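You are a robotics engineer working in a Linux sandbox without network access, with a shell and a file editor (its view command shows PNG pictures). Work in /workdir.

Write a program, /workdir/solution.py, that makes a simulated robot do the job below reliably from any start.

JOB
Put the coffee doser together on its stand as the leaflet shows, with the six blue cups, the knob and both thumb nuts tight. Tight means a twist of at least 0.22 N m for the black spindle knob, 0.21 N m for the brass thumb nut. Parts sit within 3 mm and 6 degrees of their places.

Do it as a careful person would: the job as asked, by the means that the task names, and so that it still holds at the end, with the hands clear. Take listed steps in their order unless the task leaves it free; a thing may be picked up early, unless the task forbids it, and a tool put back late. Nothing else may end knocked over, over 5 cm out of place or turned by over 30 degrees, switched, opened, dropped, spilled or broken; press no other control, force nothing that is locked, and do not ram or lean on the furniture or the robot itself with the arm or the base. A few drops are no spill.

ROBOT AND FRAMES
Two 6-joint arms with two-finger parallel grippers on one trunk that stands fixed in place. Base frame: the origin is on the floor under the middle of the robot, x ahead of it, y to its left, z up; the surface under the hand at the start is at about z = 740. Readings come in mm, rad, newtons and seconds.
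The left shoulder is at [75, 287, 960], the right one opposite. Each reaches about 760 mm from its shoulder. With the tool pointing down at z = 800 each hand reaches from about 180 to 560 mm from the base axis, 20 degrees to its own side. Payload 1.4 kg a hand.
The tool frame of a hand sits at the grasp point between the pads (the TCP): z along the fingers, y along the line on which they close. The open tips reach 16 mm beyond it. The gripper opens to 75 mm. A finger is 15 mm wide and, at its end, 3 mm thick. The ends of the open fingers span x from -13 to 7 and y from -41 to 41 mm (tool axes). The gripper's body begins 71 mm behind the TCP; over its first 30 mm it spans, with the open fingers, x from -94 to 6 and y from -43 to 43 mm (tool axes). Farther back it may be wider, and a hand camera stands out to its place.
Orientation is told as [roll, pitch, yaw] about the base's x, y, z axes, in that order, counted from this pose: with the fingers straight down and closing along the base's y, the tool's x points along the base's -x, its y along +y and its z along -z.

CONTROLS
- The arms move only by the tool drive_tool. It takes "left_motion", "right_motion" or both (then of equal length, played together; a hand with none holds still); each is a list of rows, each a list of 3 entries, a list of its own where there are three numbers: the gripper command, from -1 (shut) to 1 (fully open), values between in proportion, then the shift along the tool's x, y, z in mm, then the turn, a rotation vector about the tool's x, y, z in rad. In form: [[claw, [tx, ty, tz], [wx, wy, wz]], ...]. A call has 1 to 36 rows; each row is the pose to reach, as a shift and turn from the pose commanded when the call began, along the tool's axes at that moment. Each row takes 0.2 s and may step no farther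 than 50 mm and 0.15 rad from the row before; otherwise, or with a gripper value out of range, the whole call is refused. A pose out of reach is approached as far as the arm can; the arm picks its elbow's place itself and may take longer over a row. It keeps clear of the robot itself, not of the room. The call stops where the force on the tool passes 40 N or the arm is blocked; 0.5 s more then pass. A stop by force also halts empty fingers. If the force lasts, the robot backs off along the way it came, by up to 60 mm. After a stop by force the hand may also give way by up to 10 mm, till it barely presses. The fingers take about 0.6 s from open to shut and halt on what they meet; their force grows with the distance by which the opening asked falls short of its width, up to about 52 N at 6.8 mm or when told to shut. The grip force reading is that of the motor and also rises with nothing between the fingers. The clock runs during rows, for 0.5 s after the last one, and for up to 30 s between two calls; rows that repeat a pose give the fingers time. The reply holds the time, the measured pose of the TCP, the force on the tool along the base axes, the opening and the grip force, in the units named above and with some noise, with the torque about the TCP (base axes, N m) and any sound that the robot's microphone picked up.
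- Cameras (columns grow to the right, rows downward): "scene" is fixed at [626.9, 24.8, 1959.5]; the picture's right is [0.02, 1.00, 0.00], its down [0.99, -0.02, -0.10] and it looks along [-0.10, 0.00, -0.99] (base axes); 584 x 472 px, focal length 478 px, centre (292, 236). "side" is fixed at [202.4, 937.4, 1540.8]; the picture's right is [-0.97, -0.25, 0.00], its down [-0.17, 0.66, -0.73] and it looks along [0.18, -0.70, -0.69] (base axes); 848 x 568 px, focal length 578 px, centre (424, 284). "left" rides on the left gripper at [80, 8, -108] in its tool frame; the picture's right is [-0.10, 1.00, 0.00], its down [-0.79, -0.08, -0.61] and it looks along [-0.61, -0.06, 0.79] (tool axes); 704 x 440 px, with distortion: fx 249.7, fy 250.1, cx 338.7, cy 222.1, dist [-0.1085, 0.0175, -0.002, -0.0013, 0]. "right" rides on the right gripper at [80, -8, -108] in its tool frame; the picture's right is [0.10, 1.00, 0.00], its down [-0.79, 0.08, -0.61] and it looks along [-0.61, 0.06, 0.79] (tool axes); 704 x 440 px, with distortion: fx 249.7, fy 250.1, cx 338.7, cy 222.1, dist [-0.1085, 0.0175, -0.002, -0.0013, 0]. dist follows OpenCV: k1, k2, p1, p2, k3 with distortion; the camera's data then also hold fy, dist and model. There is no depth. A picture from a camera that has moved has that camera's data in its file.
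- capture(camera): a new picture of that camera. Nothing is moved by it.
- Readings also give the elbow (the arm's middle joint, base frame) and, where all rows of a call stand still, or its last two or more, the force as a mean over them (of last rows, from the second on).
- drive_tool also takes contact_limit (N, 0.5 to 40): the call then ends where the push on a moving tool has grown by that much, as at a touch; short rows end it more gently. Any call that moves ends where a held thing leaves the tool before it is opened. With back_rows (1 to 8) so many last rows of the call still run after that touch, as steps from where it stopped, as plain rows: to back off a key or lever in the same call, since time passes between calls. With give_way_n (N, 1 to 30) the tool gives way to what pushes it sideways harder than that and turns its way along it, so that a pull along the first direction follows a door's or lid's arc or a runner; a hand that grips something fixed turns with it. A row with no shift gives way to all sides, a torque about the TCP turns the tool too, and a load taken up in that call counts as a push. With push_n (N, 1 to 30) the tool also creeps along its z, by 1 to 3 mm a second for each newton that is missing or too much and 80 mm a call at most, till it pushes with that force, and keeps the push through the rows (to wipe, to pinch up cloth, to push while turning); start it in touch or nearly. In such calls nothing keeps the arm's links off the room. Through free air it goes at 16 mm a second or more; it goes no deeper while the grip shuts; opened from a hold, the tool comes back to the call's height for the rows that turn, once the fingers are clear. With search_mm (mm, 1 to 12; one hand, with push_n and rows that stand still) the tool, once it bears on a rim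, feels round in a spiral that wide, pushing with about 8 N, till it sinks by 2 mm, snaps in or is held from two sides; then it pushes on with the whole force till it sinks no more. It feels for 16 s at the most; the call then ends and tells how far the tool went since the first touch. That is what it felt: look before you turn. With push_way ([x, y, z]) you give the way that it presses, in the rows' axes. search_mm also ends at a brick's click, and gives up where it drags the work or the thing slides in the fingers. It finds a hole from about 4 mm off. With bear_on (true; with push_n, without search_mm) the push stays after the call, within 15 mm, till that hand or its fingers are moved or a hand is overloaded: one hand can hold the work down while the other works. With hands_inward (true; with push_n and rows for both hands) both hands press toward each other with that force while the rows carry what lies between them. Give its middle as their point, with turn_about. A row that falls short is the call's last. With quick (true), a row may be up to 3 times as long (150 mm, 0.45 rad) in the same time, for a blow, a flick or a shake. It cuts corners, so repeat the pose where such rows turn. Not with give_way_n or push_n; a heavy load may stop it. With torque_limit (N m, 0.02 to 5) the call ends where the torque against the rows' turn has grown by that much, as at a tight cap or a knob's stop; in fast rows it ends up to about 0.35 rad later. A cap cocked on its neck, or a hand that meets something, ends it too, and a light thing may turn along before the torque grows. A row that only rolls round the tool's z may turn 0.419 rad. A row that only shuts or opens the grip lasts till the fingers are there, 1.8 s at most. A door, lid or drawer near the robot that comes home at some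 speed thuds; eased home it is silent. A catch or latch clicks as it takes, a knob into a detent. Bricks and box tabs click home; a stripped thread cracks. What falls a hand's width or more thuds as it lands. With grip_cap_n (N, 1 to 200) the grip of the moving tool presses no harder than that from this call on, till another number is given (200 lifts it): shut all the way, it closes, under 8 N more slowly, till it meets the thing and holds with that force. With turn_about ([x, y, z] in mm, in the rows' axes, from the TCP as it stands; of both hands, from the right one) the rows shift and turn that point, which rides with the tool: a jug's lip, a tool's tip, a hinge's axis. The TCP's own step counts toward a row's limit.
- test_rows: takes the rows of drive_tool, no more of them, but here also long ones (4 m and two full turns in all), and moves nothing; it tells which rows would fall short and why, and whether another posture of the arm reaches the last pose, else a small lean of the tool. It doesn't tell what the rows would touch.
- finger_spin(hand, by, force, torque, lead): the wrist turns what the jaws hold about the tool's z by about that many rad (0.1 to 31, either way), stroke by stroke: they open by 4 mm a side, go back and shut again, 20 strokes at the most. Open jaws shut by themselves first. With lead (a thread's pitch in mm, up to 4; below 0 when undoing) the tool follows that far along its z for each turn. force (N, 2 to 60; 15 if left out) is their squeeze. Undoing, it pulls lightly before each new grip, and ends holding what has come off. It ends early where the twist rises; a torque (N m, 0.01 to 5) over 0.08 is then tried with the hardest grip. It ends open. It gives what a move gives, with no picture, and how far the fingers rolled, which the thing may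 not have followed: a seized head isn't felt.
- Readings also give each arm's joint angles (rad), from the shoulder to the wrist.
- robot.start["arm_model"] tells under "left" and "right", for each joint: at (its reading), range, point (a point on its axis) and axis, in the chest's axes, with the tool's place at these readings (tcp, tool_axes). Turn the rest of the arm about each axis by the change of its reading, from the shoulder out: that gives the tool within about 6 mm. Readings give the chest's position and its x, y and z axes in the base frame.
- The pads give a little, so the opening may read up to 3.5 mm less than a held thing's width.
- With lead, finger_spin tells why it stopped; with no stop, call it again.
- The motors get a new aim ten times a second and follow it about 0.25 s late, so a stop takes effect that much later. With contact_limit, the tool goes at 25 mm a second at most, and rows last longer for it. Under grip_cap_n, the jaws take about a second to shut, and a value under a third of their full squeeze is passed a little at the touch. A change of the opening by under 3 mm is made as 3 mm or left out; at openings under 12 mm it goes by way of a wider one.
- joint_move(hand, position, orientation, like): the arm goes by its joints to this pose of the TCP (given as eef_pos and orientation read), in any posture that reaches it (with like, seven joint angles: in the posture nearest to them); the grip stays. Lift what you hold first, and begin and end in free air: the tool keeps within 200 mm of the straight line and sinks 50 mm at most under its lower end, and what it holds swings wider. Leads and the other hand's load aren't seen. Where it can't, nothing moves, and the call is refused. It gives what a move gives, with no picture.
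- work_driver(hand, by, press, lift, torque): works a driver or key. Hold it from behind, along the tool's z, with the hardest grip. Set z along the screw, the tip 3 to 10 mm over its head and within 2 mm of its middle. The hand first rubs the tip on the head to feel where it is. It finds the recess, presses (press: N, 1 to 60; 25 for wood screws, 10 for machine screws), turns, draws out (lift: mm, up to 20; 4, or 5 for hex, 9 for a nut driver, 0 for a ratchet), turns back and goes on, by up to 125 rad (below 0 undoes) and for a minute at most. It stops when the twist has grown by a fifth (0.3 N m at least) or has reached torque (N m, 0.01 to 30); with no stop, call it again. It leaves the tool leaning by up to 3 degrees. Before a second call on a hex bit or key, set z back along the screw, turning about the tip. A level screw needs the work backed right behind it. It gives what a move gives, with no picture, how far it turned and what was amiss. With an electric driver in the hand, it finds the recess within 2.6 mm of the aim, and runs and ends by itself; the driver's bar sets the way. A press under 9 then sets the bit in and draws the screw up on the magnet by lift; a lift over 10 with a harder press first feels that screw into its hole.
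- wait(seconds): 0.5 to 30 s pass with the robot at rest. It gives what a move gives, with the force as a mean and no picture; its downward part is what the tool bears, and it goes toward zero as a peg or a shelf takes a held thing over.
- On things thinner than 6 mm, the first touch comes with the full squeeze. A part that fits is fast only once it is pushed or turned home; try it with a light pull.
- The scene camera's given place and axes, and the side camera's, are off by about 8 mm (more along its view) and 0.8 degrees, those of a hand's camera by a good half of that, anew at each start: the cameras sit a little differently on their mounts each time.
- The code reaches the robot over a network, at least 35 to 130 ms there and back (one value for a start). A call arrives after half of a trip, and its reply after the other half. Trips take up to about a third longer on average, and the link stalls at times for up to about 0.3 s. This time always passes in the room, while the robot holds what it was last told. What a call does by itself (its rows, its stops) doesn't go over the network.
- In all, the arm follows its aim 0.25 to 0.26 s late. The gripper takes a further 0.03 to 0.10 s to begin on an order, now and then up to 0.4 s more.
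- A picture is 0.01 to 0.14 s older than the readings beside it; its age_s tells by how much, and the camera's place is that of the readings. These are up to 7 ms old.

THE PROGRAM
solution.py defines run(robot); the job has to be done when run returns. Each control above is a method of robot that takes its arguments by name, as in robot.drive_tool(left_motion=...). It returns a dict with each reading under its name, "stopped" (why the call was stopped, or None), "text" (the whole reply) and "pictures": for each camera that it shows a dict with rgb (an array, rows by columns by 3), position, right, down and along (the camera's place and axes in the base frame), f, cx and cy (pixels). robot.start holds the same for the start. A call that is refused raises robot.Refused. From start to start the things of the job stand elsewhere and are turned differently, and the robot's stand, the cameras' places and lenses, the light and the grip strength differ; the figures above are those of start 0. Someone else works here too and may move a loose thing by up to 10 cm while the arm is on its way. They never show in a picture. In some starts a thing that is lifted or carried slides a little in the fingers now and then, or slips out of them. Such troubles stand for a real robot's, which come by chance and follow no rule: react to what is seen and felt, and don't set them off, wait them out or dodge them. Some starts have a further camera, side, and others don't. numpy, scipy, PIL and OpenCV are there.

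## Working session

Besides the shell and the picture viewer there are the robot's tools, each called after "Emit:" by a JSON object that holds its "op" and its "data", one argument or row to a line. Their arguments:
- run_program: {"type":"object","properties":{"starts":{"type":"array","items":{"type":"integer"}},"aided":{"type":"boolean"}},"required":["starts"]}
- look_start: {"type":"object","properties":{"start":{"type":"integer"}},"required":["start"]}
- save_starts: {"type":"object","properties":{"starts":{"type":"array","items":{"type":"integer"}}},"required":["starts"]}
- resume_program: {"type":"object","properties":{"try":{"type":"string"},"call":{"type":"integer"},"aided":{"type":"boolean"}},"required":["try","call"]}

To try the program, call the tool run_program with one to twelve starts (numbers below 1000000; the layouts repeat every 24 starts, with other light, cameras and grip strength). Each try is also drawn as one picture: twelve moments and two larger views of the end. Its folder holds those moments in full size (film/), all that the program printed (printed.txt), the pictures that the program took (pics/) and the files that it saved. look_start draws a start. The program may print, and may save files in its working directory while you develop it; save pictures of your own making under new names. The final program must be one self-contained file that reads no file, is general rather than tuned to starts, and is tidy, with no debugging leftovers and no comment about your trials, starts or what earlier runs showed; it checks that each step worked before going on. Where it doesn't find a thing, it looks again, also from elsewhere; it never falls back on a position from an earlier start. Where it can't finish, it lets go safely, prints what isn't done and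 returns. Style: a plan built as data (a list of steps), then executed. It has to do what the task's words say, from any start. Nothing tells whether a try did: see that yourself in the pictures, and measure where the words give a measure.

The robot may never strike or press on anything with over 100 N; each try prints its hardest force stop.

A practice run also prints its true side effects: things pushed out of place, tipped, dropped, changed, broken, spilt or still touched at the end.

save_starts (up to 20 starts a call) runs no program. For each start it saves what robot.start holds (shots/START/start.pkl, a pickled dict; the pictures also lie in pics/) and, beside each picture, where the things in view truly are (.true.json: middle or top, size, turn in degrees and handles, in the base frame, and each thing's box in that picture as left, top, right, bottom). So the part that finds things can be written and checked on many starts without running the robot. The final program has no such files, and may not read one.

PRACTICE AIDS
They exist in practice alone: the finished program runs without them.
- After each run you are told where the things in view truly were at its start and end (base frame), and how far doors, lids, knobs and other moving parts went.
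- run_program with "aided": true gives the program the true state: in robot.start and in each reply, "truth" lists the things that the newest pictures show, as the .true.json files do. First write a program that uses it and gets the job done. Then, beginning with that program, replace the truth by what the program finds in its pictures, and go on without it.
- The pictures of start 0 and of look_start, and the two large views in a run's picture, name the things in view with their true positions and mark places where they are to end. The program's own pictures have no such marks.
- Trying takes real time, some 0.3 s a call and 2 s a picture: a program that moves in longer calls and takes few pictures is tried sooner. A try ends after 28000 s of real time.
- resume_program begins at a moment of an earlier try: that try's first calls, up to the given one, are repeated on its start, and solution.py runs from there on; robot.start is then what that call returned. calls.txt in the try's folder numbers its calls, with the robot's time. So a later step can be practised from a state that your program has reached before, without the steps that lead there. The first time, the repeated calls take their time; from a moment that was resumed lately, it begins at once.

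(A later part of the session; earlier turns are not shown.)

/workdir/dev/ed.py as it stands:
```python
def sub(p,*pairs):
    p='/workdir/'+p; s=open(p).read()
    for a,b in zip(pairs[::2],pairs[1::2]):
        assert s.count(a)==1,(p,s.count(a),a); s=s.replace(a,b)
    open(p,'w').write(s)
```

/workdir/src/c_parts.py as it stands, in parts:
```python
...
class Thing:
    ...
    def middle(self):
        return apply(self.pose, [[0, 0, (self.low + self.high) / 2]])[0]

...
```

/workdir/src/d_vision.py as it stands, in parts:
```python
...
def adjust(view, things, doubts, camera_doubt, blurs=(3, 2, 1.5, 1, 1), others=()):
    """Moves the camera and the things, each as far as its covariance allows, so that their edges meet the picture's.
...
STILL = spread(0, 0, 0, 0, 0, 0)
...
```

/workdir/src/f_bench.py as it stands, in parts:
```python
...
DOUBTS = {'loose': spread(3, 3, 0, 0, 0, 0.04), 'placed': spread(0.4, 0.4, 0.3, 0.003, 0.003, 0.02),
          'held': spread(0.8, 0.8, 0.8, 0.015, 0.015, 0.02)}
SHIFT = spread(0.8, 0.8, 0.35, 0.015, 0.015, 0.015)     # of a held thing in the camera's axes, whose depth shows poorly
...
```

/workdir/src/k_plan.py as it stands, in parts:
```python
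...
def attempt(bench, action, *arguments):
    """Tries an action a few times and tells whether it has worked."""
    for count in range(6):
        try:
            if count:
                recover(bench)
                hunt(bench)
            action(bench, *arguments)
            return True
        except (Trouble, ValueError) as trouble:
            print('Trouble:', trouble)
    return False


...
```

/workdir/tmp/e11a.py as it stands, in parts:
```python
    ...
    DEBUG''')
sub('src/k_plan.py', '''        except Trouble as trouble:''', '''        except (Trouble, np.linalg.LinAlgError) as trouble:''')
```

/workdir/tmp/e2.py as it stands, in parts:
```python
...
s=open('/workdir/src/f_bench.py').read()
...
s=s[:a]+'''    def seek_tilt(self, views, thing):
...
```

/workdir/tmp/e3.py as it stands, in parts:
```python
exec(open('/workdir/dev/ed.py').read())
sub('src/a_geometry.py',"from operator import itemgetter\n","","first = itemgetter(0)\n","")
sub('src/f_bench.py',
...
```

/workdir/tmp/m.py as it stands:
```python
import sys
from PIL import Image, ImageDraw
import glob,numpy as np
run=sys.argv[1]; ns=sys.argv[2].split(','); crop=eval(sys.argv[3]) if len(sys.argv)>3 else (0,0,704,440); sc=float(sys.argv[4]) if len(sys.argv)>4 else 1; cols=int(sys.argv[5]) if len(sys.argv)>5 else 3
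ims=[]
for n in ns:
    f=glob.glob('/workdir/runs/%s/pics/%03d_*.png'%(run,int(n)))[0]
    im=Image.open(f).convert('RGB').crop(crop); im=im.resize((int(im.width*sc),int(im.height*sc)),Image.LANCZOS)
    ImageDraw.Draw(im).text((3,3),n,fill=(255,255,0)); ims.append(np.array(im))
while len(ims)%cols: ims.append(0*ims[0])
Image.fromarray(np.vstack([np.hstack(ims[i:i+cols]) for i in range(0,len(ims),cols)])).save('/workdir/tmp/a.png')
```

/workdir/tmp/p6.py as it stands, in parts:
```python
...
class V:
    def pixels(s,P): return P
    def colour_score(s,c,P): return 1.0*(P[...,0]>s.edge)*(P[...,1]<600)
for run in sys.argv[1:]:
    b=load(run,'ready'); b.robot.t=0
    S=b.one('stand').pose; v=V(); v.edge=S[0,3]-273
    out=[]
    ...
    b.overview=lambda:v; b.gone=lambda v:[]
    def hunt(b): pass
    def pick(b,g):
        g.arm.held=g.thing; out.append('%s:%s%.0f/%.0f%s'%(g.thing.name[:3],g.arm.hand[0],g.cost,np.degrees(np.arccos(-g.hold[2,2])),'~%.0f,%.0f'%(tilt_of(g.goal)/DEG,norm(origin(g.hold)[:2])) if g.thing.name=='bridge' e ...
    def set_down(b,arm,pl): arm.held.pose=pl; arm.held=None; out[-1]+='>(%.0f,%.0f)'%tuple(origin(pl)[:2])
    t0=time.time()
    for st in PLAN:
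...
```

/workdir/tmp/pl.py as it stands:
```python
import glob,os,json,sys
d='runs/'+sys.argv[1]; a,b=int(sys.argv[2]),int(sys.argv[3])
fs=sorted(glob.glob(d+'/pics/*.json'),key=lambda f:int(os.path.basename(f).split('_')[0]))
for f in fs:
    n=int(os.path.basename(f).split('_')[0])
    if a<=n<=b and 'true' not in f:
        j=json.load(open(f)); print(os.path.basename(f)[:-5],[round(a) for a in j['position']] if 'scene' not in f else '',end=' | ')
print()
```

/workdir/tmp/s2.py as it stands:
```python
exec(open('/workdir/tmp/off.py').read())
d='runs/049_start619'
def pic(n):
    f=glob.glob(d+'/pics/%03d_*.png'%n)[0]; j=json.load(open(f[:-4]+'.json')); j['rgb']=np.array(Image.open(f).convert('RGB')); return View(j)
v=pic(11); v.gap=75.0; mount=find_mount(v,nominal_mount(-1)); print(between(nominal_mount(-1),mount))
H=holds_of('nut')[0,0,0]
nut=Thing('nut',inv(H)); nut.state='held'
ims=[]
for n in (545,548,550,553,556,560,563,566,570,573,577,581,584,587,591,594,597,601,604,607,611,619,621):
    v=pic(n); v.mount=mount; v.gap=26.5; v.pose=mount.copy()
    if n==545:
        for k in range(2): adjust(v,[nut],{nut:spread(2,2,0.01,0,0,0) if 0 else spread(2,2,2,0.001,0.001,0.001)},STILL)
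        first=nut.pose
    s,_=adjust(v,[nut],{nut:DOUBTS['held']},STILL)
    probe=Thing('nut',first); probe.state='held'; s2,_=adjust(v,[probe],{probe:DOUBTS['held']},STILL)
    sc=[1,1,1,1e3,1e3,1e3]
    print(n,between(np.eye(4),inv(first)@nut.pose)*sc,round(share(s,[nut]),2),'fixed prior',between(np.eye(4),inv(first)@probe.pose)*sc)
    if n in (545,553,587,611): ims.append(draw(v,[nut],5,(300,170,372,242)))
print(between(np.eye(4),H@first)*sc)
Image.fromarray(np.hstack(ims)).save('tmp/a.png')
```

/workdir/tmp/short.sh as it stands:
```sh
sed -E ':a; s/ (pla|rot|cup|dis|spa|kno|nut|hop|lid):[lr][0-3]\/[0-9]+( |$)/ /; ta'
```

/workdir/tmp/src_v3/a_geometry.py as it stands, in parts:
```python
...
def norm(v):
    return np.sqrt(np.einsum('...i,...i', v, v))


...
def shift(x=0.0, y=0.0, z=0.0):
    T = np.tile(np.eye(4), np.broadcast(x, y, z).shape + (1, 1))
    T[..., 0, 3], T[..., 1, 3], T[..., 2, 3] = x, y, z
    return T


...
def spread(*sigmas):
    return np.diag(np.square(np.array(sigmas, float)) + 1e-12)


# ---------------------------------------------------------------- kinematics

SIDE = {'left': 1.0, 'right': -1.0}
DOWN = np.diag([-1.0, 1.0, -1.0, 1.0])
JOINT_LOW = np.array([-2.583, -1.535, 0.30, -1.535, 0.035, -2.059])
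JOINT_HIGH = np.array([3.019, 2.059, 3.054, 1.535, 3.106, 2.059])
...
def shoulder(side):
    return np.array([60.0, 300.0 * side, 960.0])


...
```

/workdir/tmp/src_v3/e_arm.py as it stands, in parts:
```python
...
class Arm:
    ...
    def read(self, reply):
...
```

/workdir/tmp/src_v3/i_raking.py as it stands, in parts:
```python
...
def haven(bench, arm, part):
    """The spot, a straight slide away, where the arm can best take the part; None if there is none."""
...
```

```bash
cd /workdir; python3 - <<'EOF'
exec(open('/workdir/dev/ed.py').read())
sub('src/a_geometry.py','''    return np.diag(np.square(np.array(sigmas, float)) + 1e-12)
''','''    return np.diag(np.square(np.array(sigmas, float)) + 1e-12)


def from_axes_of(T, doubt):
    """A twist's covariance along the outer axes, from that along the pose's own."""
    axes = np.kron(np.eye(2), T[:3, :3])
    return axes @ doubt @ axes.T
''')
sub('tmp/p6.py','''    def colour_score(s,c,P): return 1.0*(P[...,0]>s.edge)*(P[...,1]<600)
''','''    def colour_score(s,c,P): return 1.0*(P[...,0]>s.edge)*(P[...,1]<s.left)
    def table_outline(s): return np.array([[-1,0,s.edge],[0,1,-s.left],[0,-1,-700],[1,0,-s.edge-680]])
''','v.edge=S[0,3]-273','v.edge=S[0,3]-273; v.left=S[1,3]+510','''    def hunt(b): pass
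''','''    def hunt(b): pass
    def rake(b,part):
        arm=min(b.arms,key=lambda arm:norm(shoulder(arm.side)-part.middle())); s=haven(b,arm,part); out.append('rake:%s'%(s if s is None else s.round()))
        if s is not None: part.pose=shift(*(s-part.middle()))@part.pose
''')
sub('tmp/s2.py',"s,_=adjust(v,[nut],{nut:DOUBTS['held']},STILL)","s,_=adjust(v,[nut],{nut:from_axes_of(v.pose,SHIFT)},STILL)")
EOF
python3 tmp/s2.py | cut -c1-70 | sed -n '2,8p;21,24p'
(python3 tmp/p6.py 036_start216 040_start241 028_start194 040_start245 036_start202 046_start522 > tmp/dry_a.txt 2>&1 &  python3 tmp/p6.py 040_start244 028_start206 038_start232 046_start403 040_start262 036_start212 > tmp/dry_b.txt 2>&1 & wait); cat tmp/dry_a.txt tmp/dry_b.txt | sh tmp/short.sh
```

```text
545 [-0.04 -0.07  0.   -5.46  3.69  0.01] 0.73 fixed prior [-0.04 -0.0
548 [-0.39  0.03  0.06 -7.58  9.54 -0.03] 0.73 fixed prior [-0.29  0.1
550 [ -0.47  -0.27   0.13 -17.54  16.52  -0.04] 0.76 fixed prior [ -0.
553 [ -0.51  -0.31   0.26 -23.51  24.24  -0.07] 0.8 fixed prior [-0.24
556 [ -0.63  -0.35   0.35 -27.03  28.69  -0.14] 0.81 fixed prior [-0.2
560 [ -0.74  -0.35   0.45 -29.1   32.39  -0.17] 0.82 fixed prior [-0.3
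563 [ -0.78  -0.37   0.55 -29.81  35.93  -0.23] 0.82 fixed prior [-0.2
607 [ -1.5   -0.1    1.42 -33.9   77.23  -0.86] 0.82 fixed prior [-0.4
611 [ -1.56  -0.07   1.46 -33.53  80.21  -0.92] 0.82 fixed prior [-0.4
619 [ -2.67  -0.18   1.14 -31.62  70.71  -0.81] 0.72 fixed prior [ -1.
621 [ -2.66  -0.17   0.94 -28.74  65.55  -0.82] 0.73 fixed prior [ -1.
Still running in the background as job /tmp/bash_jobs.1000/9e8757e4b270 (pid 15090).
```

```bash
cd /workdir; python3 tmp/pl.py 049_start618 50 150; python3 tmp/pl.py 049_start618 745 860
```

```text
051_scene  | 052_scene  | 053_scene  | 054_scene  | 057_right [496, -261, 931] | 059_right [498, -255, 885] | 064_right [496, -255, 882] | 068_right [254, -269, 896] | 070_right [254, -270, 884] | 076_right [257, -269, 917] | 077_scene  | 082_left [284, -69, 901] | 085_left [282, -69, 859] | 087_left [282, -69, 858] | 091_left [554, 52, 857] | 093_left [549, 50, 838] | 094_left [549, 50, 838] | 096_left [550, 49, 811] | 107_scene  | 109_left [262, 408, 874] | 111_left [261, 410, 861] | 117_left [265, 413, 892] | 119_scene  | 120_scene  | 123_left [265, 412, 897] | 128_scene  | 129_scene  | 130_scene  | 132_left [261, 310, 894] | 138_scene  | 139_scene  | 140_scene  | 142_left [263, 310, 896] | 148_scene  | 149_scene  | 150_scene  | 
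745_right [627, -115, 925] | 746_scene  | 751_left [242, 101, 830] | 753_left [242, 101, 791] | 755_left [242, 100, 790] | 762_scene  | 763_scene  | 765_left [247, 125, 829] | 767_left [248, 133, 789] | 772_scene  | 773_scene  | 776_left [339, 95, 817] | 778_left [336, 99, 778] | 782_left [338, 98, 776] | 785_left [494, 193, 925] | 787_left [493, 193, 908] | 793_left [498, 193, 932] | 795_left [499, 98, 928] | 797_left [504, 96, 889] | 809_left [503, 97, 886] | 818_left [502, 97, 883] | 828_left [503, 97, 882] | 837_left [502, 96, 882] | 847_left [501, 97, 880] | 856_left [502, 96, 880] | 859_left [502, 95, 879] | 
```

```bash
cd /workdir; python3 tmp/pl.py 049_start618 150 200; python3 tmp/m.py 049_start618 111,117,123,132,142,120 "(0,0,584,440)" 0.9 3
```

```text
150_scene  | 153_left [366, 337, 936] | 156_left [356, 378, 918] | 159_left [354, 379, 915] | 163_left [552, 46, 853] | 165_left [551, 48, 832] | 166_left [551, 48, 832] | 168_left [554, 47, 808] | 178_scene  | 180_left [264, 409, 874] | 182_left [262, 412, 866] | 187_left [268, 415, 900] | 189_scene  | 190_scene  | 192_left [239, 457, 910] | 194_left [242, 457, 868] | 198_left [239, 457, 865] | 
```

View /workdir/tmp/a.png

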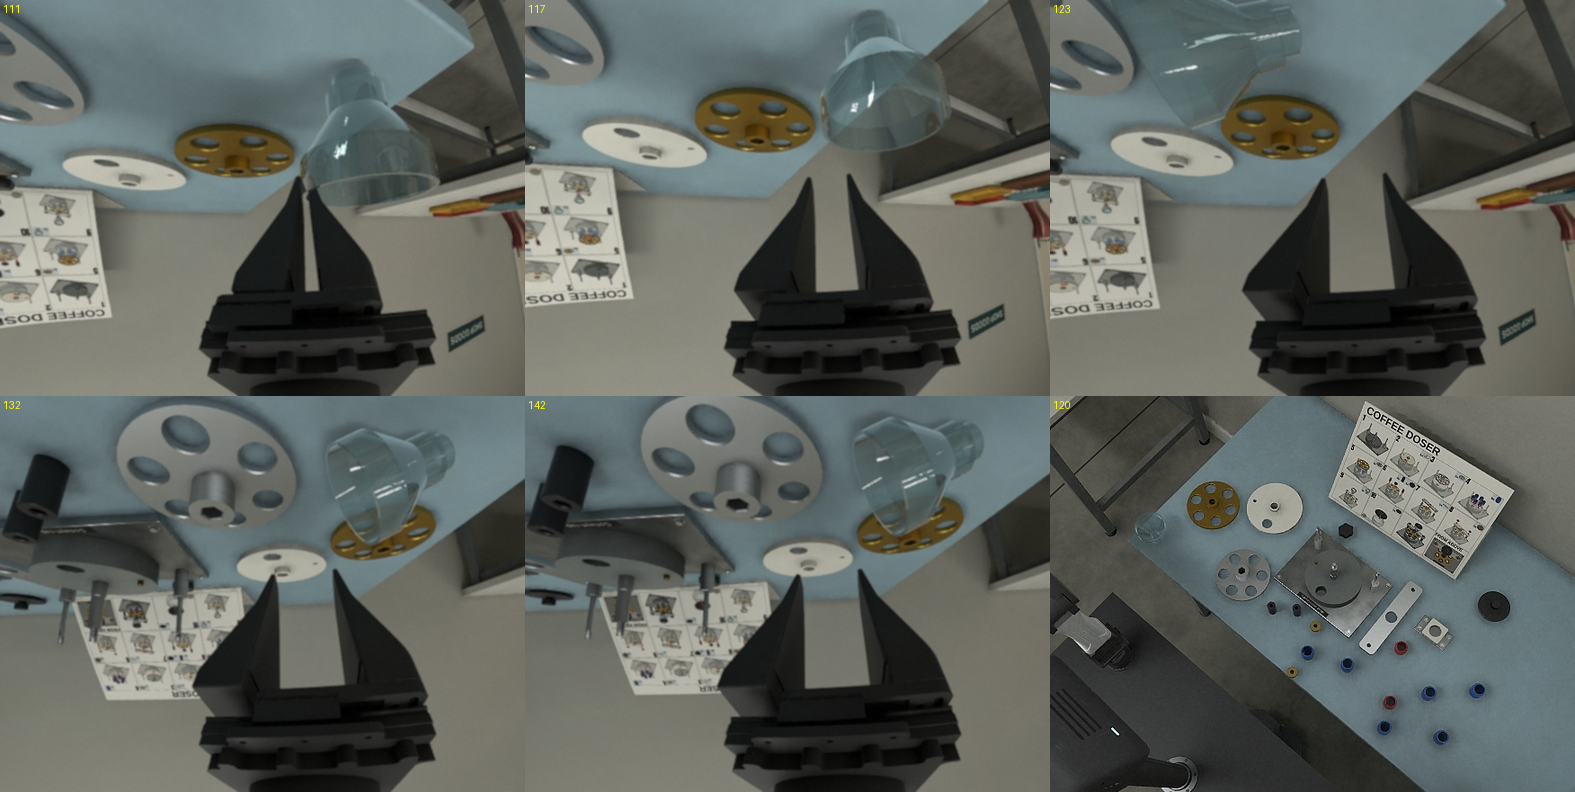

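```bash
cd /workdir; cat tmp/dry_a.txt tmp/dry_b.txt | sh tmp/short.sh
```

```text
L0 036_start216 | kno:l5/50 [l130/23] bri:l8/30~4,38 [l130/35] [l110/47] hop:r3/40>(375,-30) lid:r5/58
L1 040_start241 hop:l2/47>(620,460) | [l130/23] bri:l7/35~4,38 [l130/30] [l100/44] 
L2 028_start194 nut:l3/40>(620,460) | spa:l6/52 [l130/23] bri:l7/35~4,38 [l120/30] [l100/44] hop:r4/47 
L5 040_start245 spa:l3/44>(620,390) | [r110/35] bri:r7/47~4,40 [l120/40] [r120/40] 
L10 036_start202 nut:l10/50>(375,390) | [l110/35] bri:r7/47~4,40 [l120/40] [r110/40] 
L18 046_start522 rake:[707. 230. 751.] | cup:l4/44 [l110/53] bri:r13/47~16,40 [l90/50] [r90/52] hop:r7/55 lid:r6/60
L4 040_start244 | [l130/23] bri:l7/23~4,37 [l120/30] [l120/44] lid:r2/23>(445,-135) 
L14 028_start206 spa:l2/35>(375,530) | cup:r5/60 [l130/23] bri:l7/30~4,38 [l130/30] nut:r7/52 [l110/44] hop:r2/23>(410,-65) lid:r5/58
L16 038_start232 nut:l2/35>(620,355) | [l130/30] bri:r5/44~0,28 [l130/30] [r130/30] 
L19 046_start403 | cup:l4/55 cup:l5/14 kno:l5/24 [l130/16] bri:r5/40~0,27 [l130/16] nut:r8/32 [l130/23] 
L22 040_start262 hop:r1/35>(585,-450) | cup:r5/60 [l110/35] bri:l12/40~12,39 [l110/47] [l90/53] hop:r3/23>(445,-65) lid:r4/35>(445,-65) 
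L20 036_start212 hop:l4/44>(620,495) | [l130/23] bri:l7/40~4,39 [l120/30] [l100/47] 
```

```bash
cd /workdir; sed -i 's/    for count in range(6):\n        try/X/' src/k_plan.py; python3 - <<'EOF'
exec(open('/workdir/dev/ed.py').read())
sub('src/k_plan.py','''    for count in range(6):
        try:''','''    for count in range(8):
        try:''')
EOF
python3 dev/final.py; python3 dev/unused.py solution.py; awk 'length>120' solution.py | wc -l; wc -l solution.py; cp solution.py tmp/final_v4.py; rm -rf tmp/src_v4; cp -r src tmp/src_v4; diff tmp/final_v3.py tmp/final_v4.py
```

```text
0
2149 solution.py
104a105,110
> def from_axes_of(T, doubt):
>     """A twist's covariance along the outer axes, from that along the pose's own."""
>     axes = np.kron(np.eye(2), T[:3, :3])
>     return axes @ doubt @ axes.T
> 
> 
369c375
<         Round(5.6, 15.0, 13.8, holes=[Round(0, 15.0, 4.1, show='t')])], 'gold', 0, 2),
---
>         Round(5.6, 15.0, 13.8, holes=[Round(0, 15.0, 4.9, show='t')])], 'gold', 0, 2),
565a572,579
>     def table_outline(self):
>         """The lines that bound as much of the table top as the picture shows, as outward normals and offsets."""
>         spots = grid(50, 950, -750, 800, 10).reshape(91, -1, 2)
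>         uv = self.pixels(np.insert(spots, 2, TABLE, -1))
>         bare = (self.inside(uv) & (self.colour_score('table', uv) > 0.5)).astype(np.uint8)
>         labels = cv2.connectedComponents(cv2.morphologyEx(bare, cv2.MORPH_OPEN, np.ones((3, 3))))[1]
>         return ConvexHull(spots[labels == np.bincount(labels[labels > 0]).argmax()]).equations
> 
1047c1061,1062
< SLIDE = spread(5, 0.5, 5, 0.01, 0.1, 0.01)
---
> SHIFT = spread(0.8, 0.8, 0.35, 0.015, 0.015, 0.015)     # of a held thing in the camera's axes, whose depth shows poorly
> SLIDE = spread(5, 0.5, 5, 0.01, 0.1, 0.01)              # of a held thing in the tool's axes, if it slides
1223d1237
<         axes = np.kron(np.eye(2), tool[:3, :3])
1225c1239
<         self.search_for(view, arm.held, tool, axes @ SLIDE @ axes.T)
---
>         self.search_for(view, arm.held, tool, from_axes_of(tool, SLIDE))
1238a1253
>             doubts[arm.held] = from_axes_of(camera, SHIFT)
1488c1503,1504
<     """Those spots on the table that have room for the part, and what crowding costs there at each of its turns."""
---
>     """Those spots on the table that have room for the part, and for each of its turns what it costs to be so near
>     to other things and to the table's edge."""
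1496c1512,1514
<     costs = np.where((gaps > 0) & (bare.mean(-1) > 0.95), 3 * np.exp(-gaps / 15), np.inf)
---
>     to_edge = -(np.insert(points[..., :2], 2, 1, -1) @ view.table_outline().T).max((-2, -1))
>     costs = 3 * np.exp(-gaps / 15) + 5 * np.exp(-to_edge / 40)
>     costs[(gaps < 0) | (to_edge < 0) | (bare.mean(-1) < 0.95)] = np.inf
2077c2095
<     *[step for post in POSTS for step in (Step(put_on, 'nut', upright(*post, 121), 7, 0, 3),
---
>     *[step for post in POSTS for step in (Step(put_on, 'nut', upright(*post, 121), 7, 0, 3.5),
2112c2130
<     for count in range(6):
---
>     for count in range(8):
```

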